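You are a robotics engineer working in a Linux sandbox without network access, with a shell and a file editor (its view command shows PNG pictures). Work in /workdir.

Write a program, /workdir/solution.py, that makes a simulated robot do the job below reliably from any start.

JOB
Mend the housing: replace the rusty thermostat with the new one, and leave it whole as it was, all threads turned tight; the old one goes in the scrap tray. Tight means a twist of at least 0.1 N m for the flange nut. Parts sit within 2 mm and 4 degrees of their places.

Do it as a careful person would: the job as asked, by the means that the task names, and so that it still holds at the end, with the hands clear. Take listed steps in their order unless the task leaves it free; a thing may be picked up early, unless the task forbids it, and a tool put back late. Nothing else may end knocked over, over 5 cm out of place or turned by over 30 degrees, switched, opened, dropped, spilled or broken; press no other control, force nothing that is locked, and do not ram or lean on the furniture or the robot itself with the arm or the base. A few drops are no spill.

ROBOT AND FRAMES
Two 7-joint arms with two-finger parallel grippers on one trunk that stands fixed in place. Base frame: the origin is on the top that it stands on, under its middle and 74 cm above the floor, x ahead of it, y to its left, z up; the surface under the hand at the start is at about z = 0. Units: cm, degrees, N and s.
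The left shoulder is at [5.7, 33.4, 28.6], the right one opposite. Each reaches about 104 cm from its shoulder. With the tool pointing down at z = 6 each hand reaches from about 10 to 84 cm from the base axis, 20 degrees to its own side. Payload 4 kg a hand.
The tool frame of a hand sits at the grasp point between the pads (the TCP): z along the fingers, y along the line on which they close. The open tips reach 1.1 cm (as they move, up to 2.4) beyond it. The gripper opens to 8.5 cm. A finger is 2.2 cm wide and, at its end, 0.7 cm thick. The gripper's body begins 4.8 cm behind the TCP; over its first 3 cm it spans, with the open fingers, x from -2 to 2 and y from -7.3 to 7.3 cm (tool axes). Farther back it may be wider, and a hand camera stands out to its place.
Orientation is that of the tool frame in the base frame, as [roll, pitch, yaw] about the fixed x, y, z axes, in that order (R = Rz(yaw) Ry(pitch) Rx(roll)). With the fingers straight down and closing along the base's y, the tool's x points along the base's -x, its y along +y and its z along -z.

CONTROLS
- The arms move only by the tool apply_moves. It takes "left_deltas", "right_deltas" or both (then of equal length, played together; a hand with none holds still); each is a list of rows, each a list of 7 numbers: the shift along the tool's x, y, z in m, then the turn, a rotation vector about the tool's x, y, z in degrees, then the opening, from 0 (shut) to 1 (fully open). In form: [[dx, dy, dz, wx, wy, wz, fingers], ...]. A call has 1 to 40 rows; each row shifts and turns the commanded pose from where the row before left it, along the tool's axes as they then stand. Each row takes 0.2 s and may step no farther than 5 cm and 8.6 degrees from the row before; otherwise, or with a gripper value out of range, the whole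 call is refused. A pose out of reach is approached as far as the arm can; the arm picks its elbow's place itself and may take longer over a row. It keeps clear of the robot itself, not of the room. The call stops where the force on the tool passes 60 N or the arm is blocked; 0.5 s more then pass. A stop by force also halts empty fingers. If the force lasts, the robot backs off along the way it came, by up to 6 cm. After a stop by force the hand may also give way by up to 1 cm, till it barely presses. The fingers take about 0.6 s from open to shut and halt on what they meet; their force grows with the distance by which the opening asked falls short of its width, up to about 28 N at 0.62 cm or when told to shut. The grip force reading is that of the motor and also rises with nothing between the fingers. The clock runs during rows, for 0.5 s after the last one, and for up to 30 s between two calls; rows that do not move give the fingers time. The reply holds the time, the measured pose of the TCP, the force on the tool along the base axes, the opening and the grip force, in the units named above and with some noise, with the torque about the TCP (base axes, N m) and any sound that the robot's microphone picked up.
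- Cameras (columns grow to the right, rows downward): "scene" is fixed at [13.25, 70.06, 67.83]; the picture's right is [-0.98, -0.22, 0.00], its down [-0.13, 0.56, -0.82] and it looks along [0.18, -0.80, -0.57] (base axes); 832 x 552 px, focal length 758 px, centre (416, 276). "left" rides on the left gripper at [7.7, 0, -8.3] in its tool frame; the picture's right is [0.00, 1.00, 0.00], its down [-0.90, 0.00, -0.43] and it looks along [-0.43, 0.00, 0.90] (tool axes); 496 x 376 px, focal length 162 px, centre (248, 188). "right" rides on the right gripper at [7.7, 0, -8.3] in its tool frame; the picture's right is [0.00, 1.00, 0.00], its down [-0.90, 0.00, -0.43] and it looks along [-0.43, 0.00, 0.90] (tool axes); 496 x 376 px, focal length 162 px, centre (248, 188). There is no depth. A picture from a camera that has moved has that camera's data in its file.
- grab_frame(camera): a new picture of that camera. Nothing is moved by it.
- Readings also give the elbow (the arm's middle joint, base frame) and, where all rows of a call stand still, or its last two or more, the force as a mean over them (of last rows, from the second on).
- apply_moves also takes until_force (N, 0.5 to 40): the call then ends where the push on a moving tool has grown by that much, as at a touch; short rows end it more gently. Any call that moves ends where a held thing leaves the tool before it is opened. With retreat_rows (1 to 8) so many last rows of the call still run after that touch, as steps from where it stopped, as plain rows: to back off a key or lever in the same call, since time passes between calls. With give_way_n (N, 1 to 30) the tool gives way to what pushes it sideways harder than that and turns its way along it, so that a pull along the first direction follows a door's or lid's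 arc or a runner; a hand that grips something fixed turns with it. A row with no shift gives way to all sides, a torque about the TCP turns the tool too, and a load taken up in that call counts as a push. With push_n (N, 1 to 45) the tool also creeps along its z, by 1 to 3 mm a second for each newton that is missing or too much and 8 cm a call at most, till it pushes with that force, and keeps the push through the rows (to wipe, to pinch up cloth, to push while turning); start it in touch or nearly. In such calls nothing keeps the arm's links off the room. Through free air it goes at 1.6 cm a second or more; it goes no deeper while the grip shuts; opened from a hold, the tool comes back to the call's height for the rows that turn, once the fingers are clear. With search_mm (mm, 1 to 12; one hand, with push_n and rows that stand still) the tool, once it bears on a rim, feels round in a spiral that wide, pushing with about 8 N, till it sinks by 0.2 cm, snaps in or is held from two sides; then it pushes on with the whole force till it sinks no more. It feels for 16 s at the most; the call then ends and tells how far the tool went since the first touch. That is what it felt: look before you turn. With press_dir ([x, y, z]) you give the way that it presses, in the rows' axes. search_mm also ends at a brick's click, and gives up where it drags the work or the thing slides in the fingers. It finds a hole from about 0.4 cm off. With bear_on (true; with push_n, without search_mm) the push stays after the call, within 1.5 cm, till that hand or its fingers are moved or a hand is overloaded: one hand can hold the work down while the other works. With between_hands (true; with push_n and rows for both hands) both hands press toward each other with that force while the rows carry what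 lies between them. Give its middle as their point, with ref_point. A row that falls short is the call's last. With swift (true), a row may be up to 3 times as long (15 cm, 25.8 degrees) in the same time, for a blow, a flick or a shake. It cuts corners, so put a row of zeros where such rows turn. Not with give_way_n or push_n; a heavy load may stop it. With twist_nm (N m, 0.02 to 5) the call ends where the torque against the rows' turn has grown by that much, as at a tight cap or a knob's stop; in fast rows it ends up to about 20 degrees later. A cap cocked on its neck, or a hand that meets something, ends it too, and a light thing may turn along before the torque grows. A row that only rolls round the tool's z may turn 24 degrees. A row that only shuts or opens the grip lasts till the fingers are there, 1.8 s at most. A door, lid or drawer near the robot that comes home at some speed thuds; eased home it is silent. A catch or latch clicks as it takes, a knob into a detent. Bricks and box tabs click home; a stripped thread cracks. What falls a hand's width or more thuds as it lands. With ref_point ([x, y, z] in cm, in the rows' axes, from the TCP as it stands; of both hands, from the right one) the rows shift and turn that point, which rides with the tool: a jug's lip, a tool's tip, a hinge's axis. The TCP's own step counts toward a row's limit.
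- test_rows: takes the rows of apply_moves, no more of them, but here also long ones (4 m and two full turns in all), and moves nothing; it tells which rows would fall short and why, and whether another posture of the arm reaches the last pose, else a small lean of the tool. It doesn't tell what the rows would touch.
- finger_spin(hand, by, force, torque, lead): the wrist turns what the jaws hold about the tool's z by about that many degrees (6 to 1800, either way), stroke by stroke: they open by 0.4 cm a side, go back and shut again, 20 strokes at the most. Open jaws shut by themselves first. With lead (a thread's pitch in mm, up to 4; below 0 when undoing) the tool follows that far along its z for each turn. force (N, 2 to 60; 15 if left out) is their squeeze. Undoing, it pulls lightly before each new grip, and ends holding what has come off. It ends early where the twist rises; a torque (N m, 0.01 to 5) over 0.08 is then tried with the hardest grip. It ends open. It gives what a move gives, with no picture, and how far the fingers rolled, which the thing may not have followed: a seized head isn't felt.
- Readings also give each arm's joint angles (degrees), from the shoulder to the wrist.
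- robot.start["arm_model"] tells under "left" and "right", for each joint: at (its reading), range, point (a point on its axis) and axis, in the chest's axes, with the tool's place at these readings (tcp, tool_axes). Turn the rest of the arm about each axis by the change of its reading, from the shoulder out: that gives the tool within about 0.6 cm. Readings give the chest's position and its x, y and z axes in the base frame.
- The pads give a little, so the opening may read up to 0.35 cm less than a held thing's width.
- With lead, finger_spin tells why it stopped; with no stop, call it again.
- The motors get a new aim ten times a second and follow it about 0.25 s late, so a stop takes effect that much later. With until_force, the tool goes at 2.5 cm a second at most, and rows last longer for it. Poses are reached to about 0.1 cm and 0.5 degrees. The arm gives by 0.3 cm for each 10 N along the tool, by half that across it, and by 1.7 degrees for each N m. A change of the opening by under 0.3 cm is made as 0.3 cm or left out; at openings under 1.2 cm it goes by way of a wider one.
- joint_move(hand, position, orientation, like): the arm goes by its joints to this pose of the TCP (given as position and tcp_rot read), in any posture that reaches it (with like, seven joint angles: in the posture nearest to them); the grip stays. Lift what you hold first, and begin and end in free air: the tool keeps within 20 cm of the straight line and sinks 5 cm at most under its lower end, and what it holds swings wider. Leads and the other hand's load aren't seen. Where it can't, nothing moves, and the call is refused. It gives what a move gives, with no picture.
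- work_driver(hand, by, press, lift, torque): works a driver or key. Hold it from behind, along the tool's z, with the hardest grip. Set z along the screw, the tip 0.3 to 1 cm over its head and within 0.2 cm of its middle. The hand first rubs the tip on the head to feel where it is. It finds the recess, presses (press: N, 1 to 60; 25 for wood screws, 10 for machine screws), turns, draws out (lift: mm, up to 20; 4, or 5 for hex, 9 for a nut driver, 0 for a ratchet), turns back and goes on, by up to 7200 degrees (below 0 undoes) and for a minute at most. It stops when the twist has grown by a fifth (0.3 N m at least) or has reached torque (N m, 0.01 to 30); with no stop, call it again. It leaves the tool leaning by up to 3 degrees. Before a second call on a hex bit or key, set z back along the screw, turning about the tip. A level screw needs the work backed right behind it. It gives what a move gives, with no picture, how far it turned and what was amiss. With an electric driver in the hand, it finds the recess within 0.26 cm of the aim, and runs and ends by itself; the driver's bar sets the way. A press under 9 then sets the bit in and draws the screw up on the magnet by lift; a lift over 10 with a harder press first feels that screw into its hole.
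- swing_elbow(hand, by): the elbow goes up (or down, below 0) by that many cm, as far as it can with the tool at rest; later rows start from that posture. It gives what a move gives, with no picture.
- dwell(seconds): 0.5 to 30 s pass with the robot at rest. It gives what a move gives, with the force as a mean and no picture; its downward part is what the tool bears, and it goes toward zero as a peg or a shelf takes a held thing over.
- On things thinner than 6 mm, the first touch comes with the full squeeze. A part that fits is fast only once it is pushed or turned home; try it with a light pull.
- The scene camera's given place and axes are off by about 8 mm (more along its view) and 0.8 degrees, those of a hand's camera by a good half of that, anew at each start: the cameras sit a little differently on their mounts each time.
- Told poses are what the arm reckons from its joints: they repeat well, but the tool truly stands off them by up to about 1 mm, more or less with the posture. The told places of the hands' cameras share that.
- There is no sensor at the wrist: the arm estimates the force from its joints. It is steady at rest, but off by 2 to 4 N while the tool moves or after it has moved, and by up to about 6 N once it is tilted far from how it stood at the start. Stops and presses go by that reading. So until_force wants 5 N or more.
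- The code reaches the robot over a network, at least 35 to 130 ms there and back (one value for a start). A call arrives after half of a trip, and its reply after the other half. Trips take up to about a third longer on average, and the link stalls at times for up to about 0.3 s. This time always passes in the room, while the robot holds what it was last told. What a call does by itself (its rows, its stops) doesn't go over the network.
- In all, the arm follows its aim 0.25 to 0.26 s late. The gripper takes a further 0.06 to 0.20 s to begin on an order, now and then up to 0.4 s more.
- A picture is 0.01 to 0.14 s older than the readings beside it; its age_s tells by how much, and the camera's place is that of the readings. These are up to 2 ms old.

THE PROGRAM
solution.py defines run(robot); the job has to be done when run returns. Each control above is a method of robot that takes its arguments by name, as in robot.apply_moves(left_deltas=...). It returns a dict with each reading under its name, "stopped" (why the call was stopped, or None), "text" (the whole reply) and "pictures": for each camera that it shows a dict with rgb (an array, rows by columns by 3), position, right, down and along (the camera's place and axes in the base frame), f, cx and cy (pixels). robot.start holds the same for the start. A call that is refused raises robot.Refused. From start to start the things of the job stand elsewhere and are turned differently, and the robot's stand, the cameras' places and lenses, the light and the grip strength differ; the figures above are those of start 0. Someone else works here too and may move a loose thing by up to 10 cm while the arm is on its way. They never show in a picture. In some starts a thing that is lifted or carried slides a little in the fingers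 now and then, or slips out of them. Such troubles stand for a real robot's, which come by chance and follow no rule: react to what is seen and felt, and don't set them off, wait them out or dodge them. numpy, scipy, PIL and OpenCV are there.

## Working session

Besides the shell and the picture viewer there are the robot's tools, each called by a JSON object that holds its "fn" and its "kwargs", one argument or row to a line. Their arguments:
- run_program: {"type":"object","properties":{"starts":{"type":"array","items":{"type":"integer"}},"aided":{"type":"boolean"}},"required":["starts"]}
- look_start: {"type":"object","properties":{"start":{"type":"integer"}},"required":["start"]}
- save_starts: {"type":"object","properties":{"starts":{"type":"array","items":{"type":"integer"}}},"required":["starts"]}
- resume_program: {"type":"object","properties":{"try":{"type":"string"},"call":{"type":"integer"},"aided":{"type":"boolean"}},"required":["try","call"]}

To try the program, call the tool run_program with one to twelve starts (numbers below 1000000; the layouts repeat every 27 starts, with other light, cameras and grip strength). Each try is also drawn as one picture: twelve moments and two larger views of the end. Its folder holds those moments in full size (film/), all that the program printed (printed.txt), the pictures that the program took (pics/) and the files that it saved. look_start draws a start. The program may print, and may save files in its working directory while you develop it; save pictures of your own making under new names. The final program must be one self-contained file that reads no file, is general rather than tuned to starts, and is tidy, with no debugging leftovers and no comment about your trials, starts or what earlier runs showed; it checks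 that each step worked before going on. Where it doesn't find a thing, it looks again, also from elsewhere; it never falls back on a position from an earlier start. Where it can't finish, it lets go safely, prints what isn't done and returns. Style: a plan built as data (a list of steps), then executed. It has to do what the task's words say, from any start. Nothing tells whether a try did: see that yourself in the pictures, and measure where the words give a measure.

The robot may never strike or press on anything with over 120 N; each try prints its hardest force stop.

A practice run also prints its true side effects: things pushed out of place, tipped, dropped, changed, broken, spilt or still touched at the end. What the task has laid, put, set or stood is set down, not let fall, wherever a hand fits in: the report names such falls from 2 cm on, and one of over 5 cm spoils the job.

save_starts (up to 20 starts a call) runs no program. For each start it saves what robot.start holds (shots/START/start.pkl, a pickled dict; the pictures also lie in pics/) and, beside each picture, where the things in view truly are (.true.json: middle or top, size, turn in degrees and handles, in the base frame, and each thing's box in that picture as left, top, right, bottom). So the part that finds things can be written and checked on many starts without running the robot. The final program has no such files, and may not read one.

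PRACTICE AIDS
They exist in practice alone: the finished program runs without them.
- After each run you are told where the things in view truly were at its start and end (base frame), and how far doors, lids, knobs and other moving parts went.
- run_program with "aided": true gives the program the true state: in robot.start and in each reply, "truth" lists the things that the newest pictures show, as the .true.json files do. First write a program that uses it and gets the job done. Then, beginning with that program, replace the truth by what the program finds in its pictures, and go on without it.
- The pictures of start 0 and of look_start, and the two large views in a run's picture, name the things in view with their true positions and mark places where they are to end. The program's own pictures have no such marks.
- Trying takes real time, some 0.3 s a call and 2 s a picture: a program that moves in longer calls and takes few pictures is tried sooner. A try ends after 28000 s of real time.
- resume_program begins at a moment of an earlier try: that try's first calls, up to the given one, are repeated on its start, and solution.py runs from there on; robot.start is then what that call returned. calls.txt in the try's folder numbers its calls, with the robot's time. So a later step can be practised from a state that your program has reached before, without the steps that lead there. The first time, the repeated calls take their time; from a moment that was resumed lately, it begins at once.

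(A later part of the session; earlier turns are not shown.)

```bash
cd /workdir && ls && ls dev runs && cat dev/build.sh && cat src/a_base.py src/b_vision.py
```

```text
dev
pics
runs
shots
solution.py
src
start0
tab.py
dev:
build.sh
e1.py
e10.py
e11.py
e2.py
e3.py
e4.py
e5.py
e6.py
e7.py
e8.py
e9.py
fake.py
geo.py
harness.py
lib0.py
lib1.py
m_scene_0.png
m_scene_1.png
m_scene_2.png
mont.py
out
s1.png
s2.png
sheet.py
show0.py
t1.py
t1a.py
t1b.py
t2.py
t3.py
v0.py
v1.py
x1.py

runs:
002_start1
004_start0
005_start0
006_start0
007_start0
008_start0
009_start0
010_start0
011_start0
012_start0
013_start0
014_start1
014_start10
014_start13
014_start16
014_start18
014_start2
014_start21
014_start26
014_start3
014_start6
014_start7
014_start9
015_start0
016_start0
016_start22
016_start3
016_start9
017_start0
017_start10
017_start20
#!/bin/bash
cd /workdir; cat src/*.py "$@" > solution.py; python3 -c "import ast;ast.parse(open('solution.py').read())" && wc -l solution.py
"""Change the thermostat of a coolant housing. Lengths are in cm, angles in degrees."""

from dataclasses import dataclass, field
from itertools import product

import cv2
import numpy as np
from scipy.ndimage import maximum_filter1d
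from scipy.optimize import least_squares
from scipy.spatial.transform import Rotation


class Trouble(Exception):
    """A step went wrong in a way that another attempt may mend."""


# ---------------------------------------------------------------- geometry

def wrap(angle, period=360.0):
    return (angle + period / 2) % period - period / 2


def turned(vector):
    return cv2.Rodrigues(np.radians(np.asarray(vector, float)))[0]


def turn_of(rotation):
    return Rotation.from_matrix(rotation).as_rotvec(degrees=True)


def pose(place=(0, 0, 0), turn=(0, 0, 0)):
    """A 4 x 4 pose from a place and a rotation vector or matrix."""
    result = np.eye(4)
    result[:3, :3] = turn if np.ndim(turn) == 2 else turned(turn)
    result[:3, 3] = place
    return result


def standing(place, yaw=0.0):
    return pose(place, (0, 0, yaw))


def pointing_down(place, yaw=0.0):
    """A tool pose with the fingers down; at yaw 0 the camera is on the side of -x."""
    return standing(place, yaw) @ pose(turn=(0, 180, 0))


def shifted(frame, by):
    return pose(by) @ frame


def raised(frame, by):
    return shifted(frame, (0, 0, by))


def placed(frame, points):
    return np.asarray(points, float) @ np.swapaxes(frame[..., :3, :3], -1, -2) + (
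        frame[..., None, :3, 3] if frame.ndim > 2 else frame[:3, 3])


def yaw_of(frame):
    return np.degrees(np.arctan2(-frame[0, 1], frame[1, 1]))


def tilt_of(frame):
    return np.degrees(np.arccos(np.clip(frame[2, 2], -1, 1)))


def apart(first, second):
    """The distance and the angle between two poses."""
    return (np.linalg.norm(first[:3, 3] - second[:3, 3]),
            np.linalg.norm(turn_of(first[:3, :3].T @ second[:3, :3])))


def between(start, end, count):
    """Evenly spaced poses after `start`, up to `end`."""
    shift, turn = end[:3, 3] - start[:3, 3], turn_of(start[:3, :3].T @ end[:3, :3])
    return [pose(start[:3, 3] + share * shift, start[:3, :3] @ turned(share * turn))
            for share in np.linspace(0, 1, count + 1)[1:]]


def ring(radius, centre, count=16):
    angle = np.linspace(0, 2 * np.pi, count, endpoint=False)
    return np.c_[np.cos(angle), np.sin(angle), 0 * angle] * radius + centre


# ---------------------------------------------------------------- pictures

def ramp(values, zero, one):
    return np.clip((values - zero) / (one - zero), 0, 1)


class View:
    """A picture of a hand camera, in channels that are zero on the bare wooden top."""

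    def __init__(self, picture, tool, width, mount):
        axes = np.array([picture["right"], picture["down"], picture["along"]]).T
        self.told = pose(picture["position"], Rotation.from_matrix(axes).as_matrix())
        self.focal = picture["f"]
        self.centre = np.array([picture["cx"], picture["cy"]]) - 0.5
        self.tool, self.width = tool, width
        rgb = np.asarray(picture["rgb"], np.float32)
        logs = np.log(cv2.GaussianBlur(rgb, (0, 0), 0.7) + 8)
        red, yellow = logs[..., 0] - logs[..., 1], logs[..., 1] - logs[..., 2]
        light = np.log(rgb.mean(axis=2) + 8)
        wood = (abs(red - 0.27) < 0.14) & (abs(yellow - 0.36) < 0.14) & (light > 3.9)
        if not wood.any():
            wood[:] = True
        red, yellow, light = (c - np.median(c[wood]) for c in (red, yellow, light))
        foreign = ramp(np.hypot(red, yellow), 0.07, 0.2)
        self.channels = {
            "redness": red, "yellowness": yellow, "light": light,
            "foreign": foreign, "wood": 1 - foreign,
            "red": ramp(red - yellow, 0.15, 0.4) * ramp(red, 0.0, 0.1),
            "green": ramp(-red, 0.35, 0.6),
            "grey": ramp(np.hypot(red + 0.18, yellow + 0.24), 0.24, 0.1),
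            "brass": ramp(yellow - red, 0.08, 0.22) * ramp(red, -0.4, -0.3)}
        self.remount(mount)
        self.channels["seen"] = self.outside_fingers(light.shape)

    def remount(self, mount):
        self.camera = self.told @ pose(mount[:3], mount[3:])

    def pixels(self, points):
        local = (points - self.camera[:3, 3]) @ self.camera[:3, :3]
        return local[..., :2] / np.maximum(local[..., 2:], 0.5) * self.focal + self.centre

    def outside_fingers(self, shape):
        pad, tip = self.width / 2, fingertip(self.width) - 0.2
        outline = [(0, -4.8), (0.73 * pad - 0.1, -4.2), (0.73 * pad - 0.1, 0.75 * tip - 2), (pad - 0.15, tip),
                   (pad + 0.8, tip), (pad + 0.8, tip - 0.8), (pad + 1.4, tip - 0.9), (pad + 1.45, tip - 3.6),
                   (pad + 3.3, tip - 4.1), (6.2 + 0.3 * pad, -6), (9, -8.2), (0, -8.2)]
        seen = np.ones(shape, np.float32)
        for side in (1, -1):
            corners = self.pixels(placed(self.tool, [(1.1, side * y, z) for y, z in outline]))
            cv2.fillPoly(seen, [np.round(corners).astype(np.int32)], 0)
        return seen

    def sample(self, points, *names):
        """The named channels at an array (rows, columns, 3) of points."""
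        at = self.pixels(points).astype(np.float32)
        return [cv2.remap(self.channels[name], at, None, cv2.INTER_LINEAR) for name in names]


@dataclass
class Edge:
    """A line on a part across which a channel falls by about `step` along the normals."""
    channel: str
    step: float
    points: np.ndarray
    normals: np.ndarray
    reach: float = 0.15
    weight: float = 1.0
    signed: bool = True

    def shown(self, views, poses, slack):
        across = self.normals * np.clip(slack, min(0.15, self.reach), self.reach)
        points = placed(poses, np.r_[self.points - across, self.points + across])
        total, share = 0.0, 0.0
        for view in views:
            (inner, outer), (seen_in, seen_out) = (
                np.hsplit(values, 2) for values in view.sample(points, self.channel, "seen"))
            seen = seen_in * seen_out
            fall = (np.tanh((inner - outer) / self.step) * seen).mean(axis=1)
            total += fall if self.signed else abs(fall)
            share += 0.85 * seen.mean(axis=1) + 0.15
        return total / share


@dataclass
class Patch:
    """Points of a part that show one colour in all views, or, if they can be hidden, in some."""
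    channel: str
    points: np.ndarray
    weight: float = 1.0
    hideable: bool = False

    def shown(self, views, poses, slack):
        points = placed(poses, self.points)
        values, seen = np.swapaxes([view.sample(points, self.channel, "seen") for view in views], 0, 1)
        if self.hideable:
            return (values * seen).max(axis=0).mean(axis=1)
        return ((values * seen).sum(axis=0) / (0.9 * seen + 0.1).sum(axis=0)).mean(axis=1)


def round_edge(channel, step, radius, centre, count=24, **options):
    return Edge(channel, step, ring(radius, centre, count), ring(1, 0, count), **options)


def straight_edge(channel, step, start, end, normal, count=6, **options):
    points = np.linspace(start, end, 2 * count + 1)[1::2]
    return Edge(channel, step, points, np.tile(np.array(normal, float), (count, 1)), **options)


def border(low, high, z, count=5):
    """Points along the sides of a level rectangle."""
    corners = [(low[0], low[1], z), (high[0], low[1], z), (high[0], high[1], z), (low[0], high[1], z)]
    return np.concatenate([np.linspace(corners[i - 1], corners[i], count, endpoint=False) for i in range(4)])


def agreement(looks, views, poses, slack=0.0):
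    """How well these edges and patches show in the views, up to 1, for each pose of an array."""
    total = sum(look.weight * look.shown(views, poses, slack) for look in looks)
    return total / sum(look.weight for look in looks)


def varied(frame, changes):
    """The pose with each change: a shift, and a turn about its own place, both in base axes."""
    poses = np.tile(frame, (len(changes), 1, 1))
    poses[:, :3, 3] += changes[:, :3]
    poses[:, :3, :3] = Rotation.from_rotvec(changes[:, 3:], degrees=True).as_matrix() @ frame[:3, :3]
    return poses


def climb(score, frame, spread, rounds=14):
    """The best pose near `frame` and its score, by drawing poses from an ever narrower cloud."""
    random = np.random.default_rng(0)
    spread = np.array(spread, float)
    mean, cover = np.zeros(6), np.eye(6)
    for _ in range(rounds):
        draws = random.multivariate_normal(mean, cover, 160, method="eigh")
        slack = 1.5 * (spread * np.sqrt(cover.diagonal()))[:3].max()
        best = draws[np.argsort(-score(varied(frame, draws * spread), slack))[:16]]
        mean, cover = best.mean(axis=0), 0.2 * cover + 0.8 * (best - mean).T @ (best - mean) / len(best)
    found = varied(frame, (mean * spread)[None])
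    return found[0], score(found, 0.0)[0]


def fit(looks, views, frame, spread):
    return climb(lambda poses, slack: agreement(looks, views, poses, slack), frame, spread)


def search(looks, views, places, yaws, spacing, count=4):
    """The best few upright poses among the given places and yaws, each fitted, the best first."""
    poses = np.tile([standing((0, 0, 0), yaw) for yaw in yaws], (len(places), 1, 1))
    poses[:, :3, 3] = np.repeat(places, len(yaws), axis=0)
    scores = np.concatenate([agreement(looks, views, poses[at:at + 8000], spacing)
                             for at in range(0, len(poses), 8000)])
    spread = (spacing / 2, spacing / 2, 0, 0, 0, (yaws[1] - yaws[0]) / 2 if len(yaws) > 1 else 0)
    found = []
    for _ in range(count):
        best = poses[scores.argmax()]
        found.append(fit(looks, views, best, spread))
        scores[np.linalg.norm(poses[:, :3, 3] - best[:3, 3], axis=1) < 3 * spacing] = -1
    return sorted(found, key=lambda item: -item[1])


def lattice(low, high, spacing, z=0.0):
    x, y = np.meshgrid(*(np.arange(a, b + spacing / 2, spacing) for a, b in zip(low, high)), indexing="ij")
    return np.dstack([x, y, np.full(x.shape, z)])


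def around(place, reach, spacing):
    return lattice(place[:2] - reach, place[:2] + reach, spacing, place[2]).reshape(-1, 3)


def fingertip(width):
    """How far the fingertips reach beyond the TCP at this opening."""
    return 2.45 - 1.4 * (max(width, 0) / 8.5) ** 2.3
```

```bash
cd /workdir && cat src/c_parts.py src/d_arm.py
```

```text
# ---------------------------------------------------------------- the parts

def block(low, high, spacing=0.2):
    """Points that fill a box."""
    spans = [np.linspace(a, b, int(np.ceil(abs(b - a) / spacing)) + 1) for a, b in zip(low, high)]
    return np.stack(np.meshgrid(*spans), axis=-1).reshape(-1, 3)


def cone(start, end, radius, end_radius=None, spacing=0.2):
    """Points that fill a round body between two places."""
    along = np.subtract(end, start)
    length, end_radius = np.linalg.norm(along), end_radius or radius
    wide = max(radius, end_radius)
    points = block((-wide, -wide, 0), (wide, wide, length), spacing)
    inside = np.hypot(*points[:, :2].T) <= np.interp(points[:, 2], (0, length), (radius, end_radius)) + 0.01
    return Rotation.align_vectors([along], [(0, 0, 1)])[0].apply(points[inside]) + start


def upright_cone(low, high, radius, top_radius=None, y=0.0):
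    return cone((0, y, low), (0, y, high), radius, top_radius)


def outline(channel, step, corners, count=6, **options):
    """The sides of a level polygon whose corners run anticlockwise."""
    sides = [straight_edge(channel, step, corners[i - 1], corner,
                           np.cross(corner - corners[i - 1], (0, 0, 1)) / np.linalg.norm(corner - corners[i - 1]),
                           count) for i, corner in enumerate(corners)]
    return Edge(channel, step, np.concatenate([side.points for side in sides]),
                np.concatenate([side.normals for side in sides]), **options)


@dataclass(eq=False)
class Kind:
    """A kind of part, in a frame at the middle of its foot."""
    pieces: list
    looks: list
    turn_looks: list = field(default_factory=list)
    period: float = 360.0
    spacing: float = 0.7
    grip_height: float = 0.0
    grip_width: float = 0.0
    open_width: float = 0.0

    def __post_init__(self):
        self.solid = np.concatenate(self.pieces)


STUD_Y, STUD_TOP, NECK_TOP, BOSS_HEIGHT, SEAT_Z, TRAY_FLOOR = 4.8, 10.7, 7.5, 2.4, 4.7, 0.4
BOLTS = [(x, y, 0.55) for x in (5.88, -4.87) for y in (8.87, -8.87)]
STUD_ENDS = [(0, y, STUD_TOP) for y in (STUD_Y, -STUD_Y)]
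ARCH = [(-1.9, 3.0), (-0.6, 4.6), (0.6, 4.6), (1.9, 3.0)]

HOUSING = Kind(
    pieces=[block((-6, -10, 0), (7, 10, 0.5)), block((-3.75, -7.3, 0.5), (4.7, 7.3, 4)),
            upright_cone(4, NECK_TOP, 3.45), block((-1.2, -6, 4), (1.2, 6, NECK_TOP)),
            *(upright_cone(NECK_TOP, STUD_TOP, 0.4, y=y) for y in (STUD_Y, -STUD_Y)),
            cone((0, 7.3, 2.3), (0, 11.3, 2.3), 1.0), cone((0.85, -7.3, 2.3), (0.85, -11.9, 2.3), 1.0)],
    looks=[Patch("red", border((-5.4, -9.4), (6.4, 9.4), 0.4), hideable=True),
           Patch("wood", border((-7, -11), (8, 11), 0), 0.5, hideable=True),
           Patch("grey", np.r_[border((-3, -6.5), (4, 6.5), 3, 4), np.linspace((0, 0, 8), (0, 0, 14), 3),
                               np.linspace((-1, 0, 14), (-5, 0, 14), 4)]),
           Patch("green", ring(0.3, (0, 10.6, 2.3), 4), 0.5, hideable=True)])

TRAY = Kind(
    pieces=[block((-7, -5.5, 0), (7, 5.5, TRAY_FLOOR)),
            *(block((-7, side * 5.1, 0), (7, side * 5.5, 3)) for side in (1, -1)),
            *(block((side * 6.6, -5.5, 0), (side * 7, 5.5, 3)) for side in (1, -1))],
    looks=[Patch("red", border((-6.5, -5), (6.5, 5), 1.5)), Patch("foreign", border((-4, -3), (4, 3), 0.5, 3), 0.5),
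           Patch("wood", border((-7.6, -6.1), (7.6, 6.1), 1.5), hideable=True),
           outline("redness", 0.3, border((-7, -5.5), (7, 5.5), 3, 1), reach=1.0)],
    period=180, spacing=2.0)

NUT = Kind(
    pieces=[upright_cone(0, 0.2, 0.85), upright_cone(0.2, 1.1, 0.75)],
    looks=[round_edge("brass", 0.7, 0.75, (0, 0, 0.55), 12, reach=0.6),
           Patch("brass", ring(0.35, (0, 0, 0.55), 6), 0.5),
           round_edge("light", -0.8, 0.38, (0, 0, 1.1), 16)],
    turn_looks=[outline("redness", -0.08, ring(0.75, (0, 0, 1.1), 6), 4, reach=0.08)],
    period=60, spacing=0.45, grip_height=2.85, grip_width=1.28, open_width=2.6)

OUTLET = Kind(
    pieces=[upright_cone(0, 0.6, 3.45), upright_cone(0.6, 2, 2.8), upright_cone(2, 4, 2.8, 1.5),
            upright_cone(4, 5.5, 1.5), cone((0, 0, 5.2), (-1.3, 0, 6.5), 1.5), cone((-1, 0, 6.5), (-5.85, 0, 6.5), 1.6),
            *(upright_cone(0, BOSS_HEIGHT, 1.1, y=y) for y in (STUD_Y, -STUD_Y))],
    looks=[Patch("grey", np.r_[ring(2.2, (0, 0, 2), 8), np.linspace((0, -5, 1.5), (0, 5, 1.5), 6),
                               np.linspace((-1, 0, 6.5), (-5.3, 0, 6.5), 6)]),
           *(straight_edge("grey", 0.7, (-1.5, side * 1.5, 6.5), (-5.5, side * 1.5, 6.5), (0, side, 0),
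                           reach=0.8, weight=0.25) for side in (1, -1)),
           *(round_edge("light", -0.6, 0.45, (0, y, BOSS_HEIGHT), 16, weight=0.75) for y in (STUD_Y, -STUD_Y))],
    grip_height=6.7, grip_width=3.0, open_width=5.1)

THERMOSTAT = Kind(
    pieces=[upright_cone(0, 2.45, 1.6), upright_cone(2.45, 2.8, 2.7),
            np.concatenate([block((-x, -0.6, z), (x, 0.6, z)) for x, z in np.linspace((1.95, 2.8), (0.6, 4.6), 10)])],
    looks=[round_edge("light", 0.6, 2.39, (0, 0, 2.8), 32), round_edge("light", -0.6, 2.68, (0, 0, 2.7), 32, weight=0.5),
           round_edge("foreign", 0.7, 2.7, (0, 0, 2.7), 16, reach=0.7)],
    turn_looks=[*(straight_edge("light", 0.25, (a[0], side * 0.6, a[1]), (b[0], side * 0.6, b[1]), (0, side, 0),
                                signed=False) for side in (1, -1) for a, b in zip(ARCH, ARCH[1:])),
                *(straight_edge("light", 0.25, (side * 0.6, -0.6, 4.6), (side * 0.6, 0.6, 4.6), (side, 0, 0),
                                signed=False) for side in (1, -1))],
    period=180, grip_height=5.75, grip_width=1.2, open_width=3.0)


def best_turn(kind, views, frame):
    """The pose turned about its own axis to where the part's flats show best."""
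    if not kind.turn_looks:
        return frame
    poses = frame @ np.array([pose(turn=(0, 0, yaw)) for yaw in np.arange(0, kind.period, 2.0)])
    return poses[agreement(kind.turn_looks, views, poses).argmax()]


def dark_spot(view, channel, centre, inner, outer, reach):
    """The place, level with `centre`, where the channel is lowest against its surroundings."""
    for half, spacing in ((reach, 0.1), (0.12, 0.015)):
        places = around(centre, half, spacing)[:, None]
        (outside,), (inside,) = (view.sample(places + ring(radius, 0), channel) for radius in (outer, inner))
        contrast = np.tanh((outside - inside) / 0.5)
        scores = contrast.mean(axis=1) - 0.5 * contrast.std(axis=1)
        centre = places[scores.argmax(), 0]
    return centre, scores.max()


def calibrate(views, housing):
    """The camera's mount and the housing's pose that put the bolts and studs where the views show them."""
    marks = [*((bolt, "redness", 0.4, 0.95, 0.4) for bolt in BOLTS),
             *((end, "yellowness", 0.15, 0.55, 0.2) for end in STUD_ENDS)]

    def misses(unknowns):
        for view in views:
            view.remount(unknowns[:6])
        frame = standing((*unknowns[6:8], 0), unknowns[8])
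        return np.r_[np.ravel([view.pixels(placed(frame, mark)) - pixel for view, mark, pixel in sightings]),
                     0.2 * unknowns[:6]]

    unknowns = np.r_[np.zeros(6), housing[:2, 3], yaw_of(housing)]
    for reach, scale in ((1.3, 1.5), (0.4, 0.4)):
        sightings = []
        for view, (mark, channel, inner, outer, least) in product(views, marks):
            place, score = dark_spot(view, channel, placed(housing, mark), inner, outer, reach)
            if score > least:
                sightings.append((view, mark, view.pixels(place)))
        unknowns = least_squares(misses, unknowns, loss="cauchy", f_scale=scale).x
        housing = standing((*unknowns[6:8], 0), unknowns[8])
        matched = (np.linalg.norm(misses(unknowns)[:-6].reshape(-1, 2), axis=1) < 1).sum()
    if matched < 2 * len(views):
        raise Trouble("the bolts and studs of the housing don't show clearly")
    return unknowns[:6], housing


# ---------------------------------------------------------------- the arms

FULL_WIDTH, ROW_TURN, MOST_ROWS, TOUCH = 8.5, 8.0, 40, 6.0
EASY_JOINTS = np.array([(-140, 140), (-110, 110), (-90, 90), (28, 143), (-140, 140), (8, 112), (-165, 165)])


def gripper_solid(width):
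    """Points of the fingers, the palm, the camera and the wrist in the tool's frame."""
    pad, tip = width / 2, fingertip(width)
    finger = np.concatenate([block((-1.1, pad, tip - 0.9), (1.1, pad + 0.75, tip), 0.4),
                             block((-1.1, pad, tip - 3.8), (1.1, pad + 1.3, tip - 0.9), 0.6),
                             block((-2, pad, -6), (2, pad + 3.1, tip - 4.1), 1.0),
                             block((-2, 0, -8), (2, 6 + 0.15 * width, -5.2), 1.0)])
    return np.concatenate([finger, finger * (1, -1, 1), block((3, -2.3, -11), (10.8, 2.3, -7.2), 1.2),
                           block((4, -4.5, -21), (8, 4.5, -16), 2.0),
                           *(ring(5, (0, 0, z), 20) for z in np.arange(-36, -8, 2))])


class Arm:
    """One arm: its readings, its reach and its moves."""

    def __init__(self, robot, side):
        self.robot, self.side, self.sign = robot, side, 1 if side == "left" else -1
        model = robot.start["arm_model"][side]
        points = np.array([*model["point"], model["tcp"]]) + robot.start["chest position"]
        self.shoulder = np.r_[points[0, :2], points[1, 2]]
        self.links = np.linalg.norm(np.diff(points[1::2], axis=0), axis=1)
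        self.mount, self.trim = np.zeros(6), np.zeros(3)
        self.load, self.grip, self.unreached = None, None, []
        self.read(robot.start)
        self.opening = FULL_WIDTH

    def read(self, reply):
        place, turn, self.joints, self.force, self.width = (
            np.array(reply[f"{self.side}_{name}"], float)
            for name in ("position", "tcp_rot", "joint angles", "force", "gripper_width"))
        self.tool = pose(place + self.trim, Rotation.from_euler("xyz", turn, degrees=True).as_matrix())
        self.stopped = reply["stopped"] or ""

    def look(self):
        reply = self.robot.grab_frame(camera=self.side)
        picture = reply["pictures"][self.side]
        return View({**picture, "position": picture["position"] + self.trim}, self.tool, self.width, self.mount)

    def bearing(self, place):
        return np.degrees(np.arctan2(place[1] - self.shoulder[1], place[0] - self.shoulder[0]))

    def facing(self, place, yaw=0.0):
        """The tool pointing down, at this yaw from the middle of the wrist's range."""
        return pointing_down(place, self.bearing(place) + 180 + yaw)

    def posture(self, tool):
        """The joint angles that reach a tool pose with the elbow up."""
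        upper, fore, hand = self.links
        wrist = tool[:3, 3] - hand * tool[:3, 2]
        span, bearing = wrist - self.shoulder, self.bearing(wrist)
        elbow = np.arccos(np.clip((span @ span - upper ** 2 - fore ** 2) / (2 * upper * fore), -1, 1))
        rise = np.arctan2(np.hypot(*span[:2]), span[2]) - np.arctan2(fore * np.sin(elbow), upper + fore * np.cos(elbow))
        rest = (turned((0, 0, bearing)) @ turned((0, np.degrees(rise + elbow), 0))).T @ tool[:3, :3]
        swivel, bend, roll = np.degrees([np.arctan2(rest[1, 2], rest[0, 2]), np.arccos(np.clip(rest[2, 2], -1, 1)),
                                         np.arctan2(rest[2, 1], -rest[2, 0])])
        return np.array([-self.sign * bearing, np.degrees(rise), 0, np.degrees(elbow), self.sign * swivel, bend,
                         wrap(180 + self.sign * roll)])

    def strain(self, tool):
        """Near zero where the arm reaches a pose with ease, infinite where it doesn't reach it."""
        used = abs(self.posture(tool) - EASY_JOINTS.mean(axis=1)) / (np.ptp(EASY_JOINTS, axis=1) / 2)
        failures = sum(distance < 6 and angle < 25 for distance, angle in (apart(tool, u) for u in self.unreached))
        return np.inf if used.max() > 1 else 4 * (used ** 6).sum() + 10 * failures

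    def arc(self, end, stride, samples):
        """Poses round the arm's base from the tool to `end`, so many to a row, turning the way the wrist can."""
        start = self.tool
        bearing, radii = self.bearing(start[:3, 3]), [np.hypot(*(p[:2, 3] - self.shoulder[:2])) for p in (start, end)]
        sweep = self.bearing(end[:3, 3]) - bearing
        turn = start[:3, :3].T @ turned((0, 0, -sweep)) @ end[:3, :3]
        needed = self.sign * (self.posture(end)[6] - self.joints[6])
        roll = needed + wrap(np.degrees(np.arctan2(turn[1, 0] - turn[0, 1], turn[0, 0] + turn[1, 1])) - needed)
        lean = turn_of(turn @ turned((0, 0, -roll)))
        rows = max(1.1 * apart(start, end)[0] / stride, (abs(sweep - roll) + np.linalg.norm(lean)) / (ROW_TURN - 0.2), 1)
        poses = []
        for share in np.linspace(0, 1, int(np.ceil(rows)) * samples + 1):
            place = turned((0, 0, bearing + share * sweep)) @ (np.interp(share, (0, 1), radii), 0, 0) + self.shoulder
            poses.append(pose((*place[:2], np.interp(share, (0, 1), (start[2, 3], end[2, 3]))),
                              turned((0, 0, share * sweep)) @ start[:3, :3] @ turned(share * lean)
                              @ turned((0, 0, share * roll))))
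        return np.array(poses)

    def rows(self, poses, stride):
        rows, last = [], self.tool
        for target in poses:
            distance, angle = apart(last, target)
            for step in between(last, target, int(np.ceil(max(distance / stride, angle / ROW_TURN, 1)))):
                change = np.linalg.inv(last) @ step
                rows.append([*change[:3, 3] / 100, *turn_of(change[:3, :3]), self.opening / FULL_WIDTH])
                last = step
        return rows

    def send(self, rows, **options):
        for at in range(0, len(rows), MOST_ROWS):
            part = np.array(rows[at:at + MOST_ROWS], float).tolist()
            self.read(self.robot.apply_moves(**{f"{self.side}_deltas": part}, **options))
            if self.load and (self.width < 0.6 or "left the tool" in self.stopped):
                lost, self.load = self.load, None
                lost.pose, lost.known = self.tool @ self.grip, False
                raise Trouble(f"the {lost.name} slipped out")
            if self.stopped:
                return

    def go(self, *poses, stride=4.8, **options):
        self.send(self.rows(poses, stride), **options)
        distance, angle = apart(self.tool, poses[-1])
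        if distance > 0.8 or angle > 4:
            self.unreached.append(poses[-1])
            raise Trouble(f"the {self.side} hand didn't arrive: {self.stopped or 'out of reach'}")

    def settle(self, target):
        """Go to a pose close by and trim away what is left."""
        for _ in range(4):
            distance, angle = apart(self.tool, target)
            if distance > 0.035 or angle > 0.3:
                self.go(target, stride=1.5)

    def feel(self, by, stride):
        """Move by a shift in base axes till something resists; tells whether it did."""
        self.send(self.rows([shifted(self.tool, by)], stride), until_force=TOUCH)
        return bool(self.stopped)

    def open_to(self, width):
        self.opening = min(width, FULL_WIDTH)
        self.send([[0, 0, 0, 0, 0, 0, self.opening / FULL_WIDTH]] * 2)

    def spin(self, **options):
        self.read(self.robot.finger_spin(hand=self.side, **options))
        self.opening = self.width

    def straighten(self, target):
        """Go by the joints to a pose in free air, with the elbow up."""
        turn = Rotation.from_matrix(target[:3, :3]).as_euler("xyz", degrees=True)
        self.read(self.robot.joint_move(hand=self.side, position=target[:3, 3].tolist(), orientation=turn.tolist(),
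                                        like=self.posture(target).tolist()))
```

```bash
cd /workdir && cat src/e_bench.py src/f_job.py
```

```text
# ---------------------------------------------------------------- the bench

CELL, MAP_LOW, MAP_HIGH = 0.2, np.array([-16, -84]), np.array([88, 84])
CELLS = lattice(MAP_LOW, MAP_HIGH, CELL)
HIGH, TALLEST, COLUMN = 34.0, 28.0, 6.0


def cells_of(points):
    index = np.clip(np.round((points[..., :2] - MAP_LOW) / CELL).astype(int), 0, np.array(CELLS.shape[:2]) - 1)
    return index[..., 0], index[..., 1]


def disc(radius):
    return cv2.getStructuringElement(cv2.MORPH_ELLIPSE, (2 * round(radius / CELL) + 1,) * 2)


def depth_in(mask):
    return cv2.distanceTransform(mask.astype(np.uint8), cv2.DIST_L2, 5) * CELL


def shortfall(relief, tools, solid):
    """How far each tool pose must rise for the solid that it carries to clear the relief."""
    points = placed(tools, solid)
    return (relief[cells_of(points)] - points[..., 2]).max(axis=-1)


@dataclass(eq=False)
class Thing:
    """A part on the bench; `home` is its place in the housing, if it has one."""
    name: str
    kind: Kind
    home: np.ndarray = None
    fitted: bool = False
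    pose: np.ndarray = None
    known: bool = False


class Bench:
    """What stands where, and the ways of the arms between it."""

    def __init__(self, robot, things):
        self.arms = [Arm(robot, side) for side in ("right", "left")]
        self.things = {thing.name: thing for thing in things}
        self.housing = self.things["housing"]
        self.bare = np.zeros(CELLS.shape[:2], bool)

    def relief(self, margin, without=()):
        """The height of what stands on each cell; what was never seen as bare top counts as a steep heap."""
        heights = np.zeros(self.bare.shape, np.float32)
        for thing in self.things.values():
            if thing.pose is not None and thing not in without:
                points = placed(thing.pose, thing.kind.solid)
                np.maximum.at(heights, cells_of(points), points[:, 2])
        bare = cv2.morphologyEx(self.bare.astype(np.uint8), cv2.MORPH_CLOSE, disc(0.6))
        heights = np.maximum(heights, np.minimum(4 * depth_in(cv2.morphologyEx(bare, cv2.MORPH_OPEN, disc(0.8)) == 0), TALLEST))
        for foot in ((0, 0), *(arm.shoulder[:2] for arm in self.arms)):
            heights[np.linalg.norm(CELLS[..., :2] - foot, axis=2) < COLUMN] = 60
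        return cv2.dilate(heights, disc(margin))

    def note(self, thing, frame):
        thing.pose, thing.known = frame, True
        footprint = np.zeros(self.bare.shape, np.uint8)
        footprint[cells_of(placed(frame, thing.kind.solid))] = 1
        self.bare |= cv2.dilate(footprint, disc(2.0)) > 0

    def look(self, arm):
        view = arm.look()
        wood, seen = view.sample(CELLS, "wood", "seen")
        ahead = (CELLS - view.camera[:3, 3]) @ view.camera[:3, 2] > 2
        self.bare |= (wood * seen > 0.7) & ahead
        return view

    def travel(self, arm, target):
        """Take the tool over everything in the way to the target, or as near above it as is clear."""
        for other in self.arms:
            if other is not arm:
                self.park(other)
        self.cross(arm, target)

    def cross(self, arm, target):
        stride, margin, gap = (2.0, 0.6, 1.2) if arm.load else (4.5, 1.2, 1.5)
        solid = np.r_[gripper_solid(arm.width), gripper_solid(arm.opening if not arm.load else arm.width)]
        way = arm.arc(target, stride, 4)
        if arm.load:
            solid = np.r_[solid, placed(arm.grip, arm.load.kind.solid[::7])]
            way[1:-1, 2, 3] = min(way[0, 2, 3], way[-1, 2, 3])
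        floor = way[:, 2, 3] + np.maximum(shortfall(self.relief(margin, [arm.load]), way, solid) + gap, 0)
        hump = np.minimum(np.maximum.accumulate(floor), np.maximum.accumulate(floor[::-1])[::-1])
        if hump.max() > HIGH + 8:
            arm.unreached.append(target)
            raise Trouble(f"the {arm.side} hand has no free way")
        way[:, 2, 3] = maximum_filter1d(hump, 9)
        rise = way[0, 2, 3] - arm.tool[2, 3]
        if rise > 0.2:
            arm.go(way[0], stride=stride * 0.6)
        arm.go(*way[4::4])
        drop = arm.tool[2, 3] - floor[-1]
        if drop > 0.3:
            arm.go(raised(way[-1], floor[-1] - way[-1, 2, 3]), stride=stride * 0.6)

    def look_from(self, arm, target):
        self.travel(arm, target)
        return self.look(arm)

    def park(self, arm):
        rest = arm.facing(arm.shoulder * (1, 1, 0) + (24, 32 * arm.sign, HIGH))
        if apart(arm.tool, rest)[0] > 3:
            self.cross(arm, raised(arm.tool, HIGH - arm.tool[2, 3]))
            self.cross(arm, rest)
            if abs(arm.joints[2]) > 25:
                arm.straighten(rest)

    def switch_cost(self, arm):
        """Calling up the arm that is farther from the housing costs a little."""
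        return 3.0 * (arm is max(self.arms, key=lambda each: apart(each.tool, self.housing.pose)[0]))

    def view_over(self, place, height, yaw=0.0):
        """A picture from above a place, by the arm that gets there best."""
        options = [(arm, arm.facing((*place[:2], height), yaw)) for arm in self.arms]
        arm, tool = min(options, key=lambda option: option[0].strain(option[1]) + self.switch_cost(option[0]))
        if arm.strain(tool) == np.inf:
            return None
        return self.look_from(arm, tool)

    def free_places(self, thing, room, count=6):
        """Places on the bare top with room round them, the nearest to the thing first."""
        places = around(self.housing.pose[:3, 3], 36, 1.0)
        space = depth_in(self.relief(0.2, [thing]) < 0.05)[cells_of(places)]
        reach = np.array([np.linalg.norm(places[:, :2] - arm.shoulder[:2], axis=1) for arm in self.arms])
        costs = np.linalg.norm(places - thing.pose[:3, 3] * (1, 1, 0), axis=1) + 4 * np.maximum(room - space, 0)
        costs[(space < 0.7 * room) | (abs(reach - 46).min(axis=0) > 17)] = np.inf
        found = []
        while len(found) < count and costs.min() < np.inf:
            found.append(places[costs.argmin()])
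            costs[np.linalg.norm(places - found[-1], axis=1) < 4] = np.inf
        return found


# ---------------------------------------------------------------- the job

PITCH_MM, TIGHT_NM, HOVER = 1.25, 0.2, 5.0
CALIBRATION_VIEWS = [(0, 30, 0), (-9, 20, 0), (0, 20, 0), (9, 20, 0), (0, 20, 45), (0, 20, 90), (0, 20, -45), (0, 20, -90)]


def alike(kind, frame, period=None):
    """The poses that a part can't tell from this one."""
    return [frame @ pose(turn=(0, 0, yaw)) for yaw in np.arange(0, 360, period or kind.period)]


def grips(kind):
    """The tool poses that hold a part from above, in its own frame."""
    return [pointing_down((0, 0, kind.grip_height), yaw) for yaw in np.arange(0, 360, min(kind.period, 180))]


class Job(Bench):
    def survey(self):
        views = []
        for arm in self.arms:
            arm.go(shifted(arm.tool, (0, 3 * arm.sign, max(HIGH + 2 - arm.tool[2, 3], 0))))
        for arm in self.arms:
            arm.straighten(pointing_down(arm.shoulder * (1, 1, 0) + (30, -6 * arm.sign, HIGH), 180))
        views = [self.look(arm) for arm in self.arms]
        frame, score = search(HOUSING.looks, views, lattice((12, -30), (54, 36), 1.5).reshape(-1, 3),
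                              np.arange(0, 360, 15), 1.5)[0]
        if score < 0.6:
            raise Trouble("the housing isn't in sight")
        self.mount_all(frame)
        for arm in self.arms:
            centre = self.housing.pose[:3, 3]
            views = [self.look_from(arm, arm.facing(centre + (0, aside, height), yaw))
                     for aside, height, yaw in CALIBRATION_VIEWS]
            arm.mount, frame = calibrate(views, self.housing.pose)
            if arm is self.arms[0]:
                self.mount_all(frame)
            else:
                arm.trim += self.housing.pose[:3, 3] - frame[:3, 3]
                arm.tool = shifted(arm.tool, arm.trim)
            self.trace("calibrated", arm, frame=frame)
        for name in ("tray", "new thermostat"):
            self.find(self.things[name], views[:4])

    def mount_all(self, frame):
        self.note(self.housing, frame)
        for thing in self.things.values():
            if thing.fitted:
                self.note(thing, frame @ thing.home)

    def trace(self, *args, **options):
        pass

    def spot(self, thing, views, places, spacing):
        kind = thing.kind
        for other in self.things.values():
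            if other is not thing and other.known and other.kind is kind:
                places = places[np.linalg.norm(places - other.pose[:3, 3], axis=1) > 2]
        yaws = [0] if kind.turn_looks else np.arange(0, kind.period, 12)
        frame, score = search(kind.looks, views, places, yaws, spacing, 3)[0]
        return best_turn(kind, views, frame), score

    def find(self, thing, views=()):
        spacing = thing.kind.spacing
        everywhere = lattice((4, -46), (60, 56), spacing).reshape(-1, 3)
        centre = self.housing.pose[:3, 3]
        lookouts = [centre + (x, y, 0) for x, y in ((-8, 18), (-8, -18), (6, 26), (6, -26), (-14, 0))]
        if thing.pose is not None:
            lookouts.insert(0, thing.pose[:3, 3])
        while True:
            if views:
                frame, score = self.spot(thing, views, everywhere, spacing)
                self.trace("find", None, thing=thing, frame=frame, score=score)
                if score > 0.35:
                    return self.note(thing, frame)
            if not lookouts:
                raise Trouble(f"the {thing.name} isn't in sight")
            place = lookouts.pop(0)
            views = [view for view in (self.view_over(place, 22, yaw) for yaw in (-40, 40)) if view]

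    def choose(self, thing, goals, fitting):
        """The arm, the grip and the goal that make the easiest carry."""
        relief, solid = self.relief(0.2, [thing]), gripper_solid(thing.kind.open_width)
        options = []
        for arm, grip in product(self.arms, grips(thing.kind)):
            start = thing.pose @ grip
            cost = arm.strain(start) + self.switch_cost(arm)
            if cost == np.inf or not thing.fitted and shortfall(relief, start, solid) > 0:
                continue
            for goal in goals:
                end = goal @ grip
                if fitting or shortfall(relief, end, solid) <= 0:
                    roll = abs(arm.posture(end)[6] - arm.posture(start)[6])
                    options.append((cost + arm.strain(end) + roll / 60 + apart(start, end)[0] / 4, arm, grip, goal))
        cost, *best = min(options, key=lambda option: option[0], default=(np.inf,))
        if cost == np.inf:
            raise Trouble(f"neither hand can carry the {thing.name}")
        return best

    def reach_for(self, arm, thing, grip):
        """Put the open fingers round a thing, after a last look at it."""
        kind = thing.kind
        arm.opening = kind.open_width
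        view = self.look_from(arm, raised(thing.pose @ grip, HOVER))
        if not thing.fitted:
            frame, score = self.spot(thing, [view], around(thing.pose[:3, 3], 1.6, 0.4), 0.4)
            self.trace("hover", arm, thing=thing, frame=frame, score=score)
            if score < 0.4:
                thing.known = False
                raise Trouble(f"the {thing.name} isn't where it was")
            self.note(thing, min(alike(kind, frame), key=lambda each: apart(each, thing.pose)[1]))
        else:
            self.trace("hover fitted", arm, thing=thing)
        target = thing.pose @ grip
        arm.settle(raised(target, arm.tool[2, 3] - target[2, 3]))
        if arm.feel(target[:3, 3] - arm.tool[:3, 3], 0.5):
            thing.known = thing.fitted
            raise Trouble(f"the fingers met something over the {thing.name}")
        arm.settle(target)

    def close_on(self, arm, thing, grip):
        kind = thing.kind
        for turn in (25, 20, 0):
            arm.open_to(0)
            if kind is not NUT or not turn or not 0.07 < arm.width - kind.grip_width < 0.3:
                break
            arm.open_to(kind.open_width)
            arm.go(arm.tool @ pose(turn=(0, 0, -turn * arm.sign * np.sign(arm.joints[6]))))
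        self.trace("closed", arm, thing=thing)
        if abs(arm.width - kind.grip_width) > 0.3:
            thing.known = thing.fitted
            raise Trouble(f"the fingers didn't close on the {thing.name}")
        self.take_up(arm, thing, np.linalg.inv(grip))

    def take_up(self, arm, thing, held):
        arm.load, arm.grip, arm.opening, thing.fitted = thing, held, 0, False

    def check_hold(self, arm):
        """Measure how the load sits between the fingers now."""
        thing, view = arm.load, self.look(arm)
        spread = (0.1, 0.1, 0.4, 0, 0, 1) if thing.kind is OUTLET else (0, 0, 0.4, 0, 0, 0)
        frame, score = fit(thing.kind.looks, [view], arm.tool @ arm.grip, spread)
        self.trace("hold", arm, thing=thing, frame=frame, score=score)
        if score > 0.3:
            arm.grip = np.linalg.inv(arm.tool) @ frame

    def carry(self, arm, goal):
        for _ in range(2):
            self.check_hold(arm)
            self.travel(arm, raised(goal @ np.linalg.inv(arm.grip), 1.0))
        self.check_hold(arm)

    def lower(self, arm, goal, mouth=0.0):
        """Lower the load till it touches, slowly where it enters; tells how far above its goal it ended."""
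        target = goal @ np.linalg.inv(arm.grip)
        arm.settle(raised(target, arm.tool[2, 3] - target[2, 3]))
        for height, stride in ((mouth + 0.4, 0.4), (mouth - 0.4, 0.1), (0.4, 0.3), (-0.6, 0.1)):
            drop = target[2, 3] + height - arm.tool[2, 3]
            if drop < -0.05 and arm.feel((0, 0, drop), stride):
                break
        self.trace("lowered", arm, thing=arm.load, frame=goal)
        return arm.tool[2, 3] - target[2, 3]

    def let_go(self, arm, frame):
        thing, arm.load = arm.load, None
        arm.open_to(thing.kind.open_width)
        self.note(thing, frame)
        arm.go(raised(arm.tool, HOVER), stride=2.0)
        view = self.look(arm)
        found, score = fit(thing.kind.looks, [view], frame, (0.2, 0.2, 0, 0, 0, 0 if thing.kind.turn_looks else 2))
        self.trace("let go", arm, thing=thing, frame=found, score=score)
        return found, score

    def fetch(self, thing, goals, fitting):
        if not thing.known:
            self.find(thing)
        arm, grip, goal = self.choose(thing, goals(), fitting)
        self.reach_for(arm, thing, grip)
        self.close_on(arm, thing, grip)
        return arm, goal

    def parking(self, thing):
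        room = 6.0 if thing.kind is NUT else 10.0
        return [goal for place in self.free_places(thing, room)
                for goal in alike(thing.kind, standing(place, yaw_of(thing.pose)), 30)]

    def set_down(self, arm, goal):
        thing = arm.load
        self.carry(arm, goal)
        self.lower(arm, goal)
        self.note(thing, self.let_go(arm, goal)[0])

    def unscrew(self, name):
        nut = self.things[name]
        if not nut.fitted:
            return
        arm, grip, _ = self.choose(nut, self.parking(nut), False)
        self.reach_for(arm, nut, grip)
        for _ in range(6):
            arm.spin(by=-1800, lead=-PITCH_MM, force=25)
            self.trace("spun", arm, thing=nut)
            if arm.stopped:
                break
        if "come off" not in arm.stopped:
            raise Trouble(f"the {name} doesn't come off")
        self.take_up(arm, nut, np.linalg.inv(grip))
        nut.pose = arm.tool @ arm.grip
        goals = self.parking(nut)
        self.set_down(arm, min(goals, key=lambda goal: self.place_cost(arm, goal)))

    def place_cost(self, arm, goal):
        end = goal @ np.linalg.inv(arm.grip)
        return arm.strain(end) + abs(arm.posture(end)[6] - arm.joints[6]) / 120 + apart(arm.tool, end)[0] / 4

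    def lift_off(self, name):
        thing = self.things[name]
        if thing.fitted:
            self.set_down(*self.fetch(thing, lambda: self.parking(thing), False))

    def scrap(self, name):
        thing, tray = self.things[name], self.things["tray"]
        self.find(tray)
        arm, goal = self.fetch(thing, lambda: alike(thing.kind, raised(tray.pose, TRAY_FLOOR), 15), False)
        self.set_down(arm, goal)

    def seat(self, name):
        thing = self.things[name]
        home = self.housing.pose @ thing.home
        arm, goal = self.fetch(thing, lambda: alike(thing.kind, home), True)
        self.carry(arm, goal)
        mouth = STUD_TOP - NECK_TOP if thing.kind is OUTLET else 0.4
        for offset in [(0, 0, 0), *ring(0.12, 0, 4), *ring(0.24, 0, 8)]:
            left = self.lower(arm, shifted(goal, offset), mouth)
            if left < 0.2:
                break
            arm.go(raised(arm.tool, 0.6), stride=0.3)
            self.check_hold(arm)
        else:
            raise Trouble(f"the {name} doesn't go in")
        self.let_go(arm, goal)
        thing.fitted = True

    def screw_on(self, name):
        nut = self.things[name]
        home = self.housing.pose @ nut.home
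        mouth = raised(home, STUD_TOP - home[2, 3])
        arm, goal = self.fetch(nut, lambda: alike(NUT, mouth, 30), True)
        self.carry(arm, goal)
        left = self.lower(arm, goal)
        turn = [[0, 0, 0, 0, 0, 12, 0]] * 8
        arm.send(turn, push_n=6)
        self.trace("turned", arm, thing=nut)
        held = arm.feel((0, 0, 0.5), 0.1)
        self.trace("pulled", arm, thing=nut)
        if not held:
            raise Trouble(f"the {name} didn't catch its thread")
        arm.load = None
        arm.open_to(2.2)
        self.note(nut, home)
        nut.fitted = True
        depth = 0.0
        for _ in range(6):
            arm.settle(pointing_down(mouth[:3, 3] + (0, 0, NUT.grip_height - 0.2 - depth), yaw_of(arm.tool)))
            arm.spin(by=1800, lead=PITCH_MM, force=20, torque=TIGHT_NM)
            self.trace("spun", arm, thing=nut)
            depth = min(depth + 0.3, 0.6)
            if arm.stopped:
                break
        if "torque asked" not in arm.stopped:
            raise Trouble(f"the {name} doesn't get tight")
        arm.go(raised(arm.tool, HOVER), stride=2.0)
        self.look(arm)

    def recover(self):
        for arm in self.arms:
            if arm.load:
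                arm.load.pose = arm.tool @ arm.grip
                self.set_down(arm, min(self.parking(arm.load), key=lambda goal: self.place_cost(arm, goal)))
            elif arm.tool[2, 3] < HIGH - 6:
                arm.open_to(max(arm.width + 1.0, 2.2))
                arm.go(raised(arm.tool, HOVER), stride=2.0)

    def leave(self):
        for arm in self.arms:
            self.park(arm)


PLAN = [
    ("find the parts", Job.survey),
    ("take the first nut off", Job.unscrew, "first nut"),
    ("take the second nut off", Job.unscrew, "second nut"),
    ("lift the outlet off", Job.lift_off, "outlet"),
    ("put the rusty thermostat in the tray", Job.scrap, "rusty thermostat"),
    ("seat the new thermostat", Job.seat, "new thermostat"),
    ("put the outlet back", Job.seat, "outlet"),
    ("screw the first nut on", Job.screw_on, "first nut"),
    ("screw the second nut on", Job.screw_on, "second nut"),
]


def run(robot):
    job = Job(robot, [
        Thing("housing", HOUSING), Thing("tray", TRAY),
        Thing("first nut", NUT, standing((0, STUD_Y, NECK_TOP + BOSS_HEIGHT)), fitted=True),
        Thing("second nut", NUT, standing((0, -STUD_Y, NECK_TOP + BOSS_HEIGHT)), fitted=True),
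        Thing("outlet", OUTLET, standing((0, 0, NECK_TOP)), fitted=True),
        Thing("rusty thermostat", THERMOSTAT, standing((0, 0, SEAT_Z), 90), fitted=True),
        Thing("new thermostat", THERMOSTAT, standing((0, 0, SEAT_Z), 90))])
    for number, (words, action, *names) in enumerate(PLAN):
        for attempt in range(4):
            try:
                job.recover()  if attempt else None
                action(job, *names)
                break
            except Trouble as trouble:
                print(f"{words}: {trouble}")
        else:
            print("Not done:", "; ".join(step[0] for step in PLAN[number:]))
            break
    job.leave()
```

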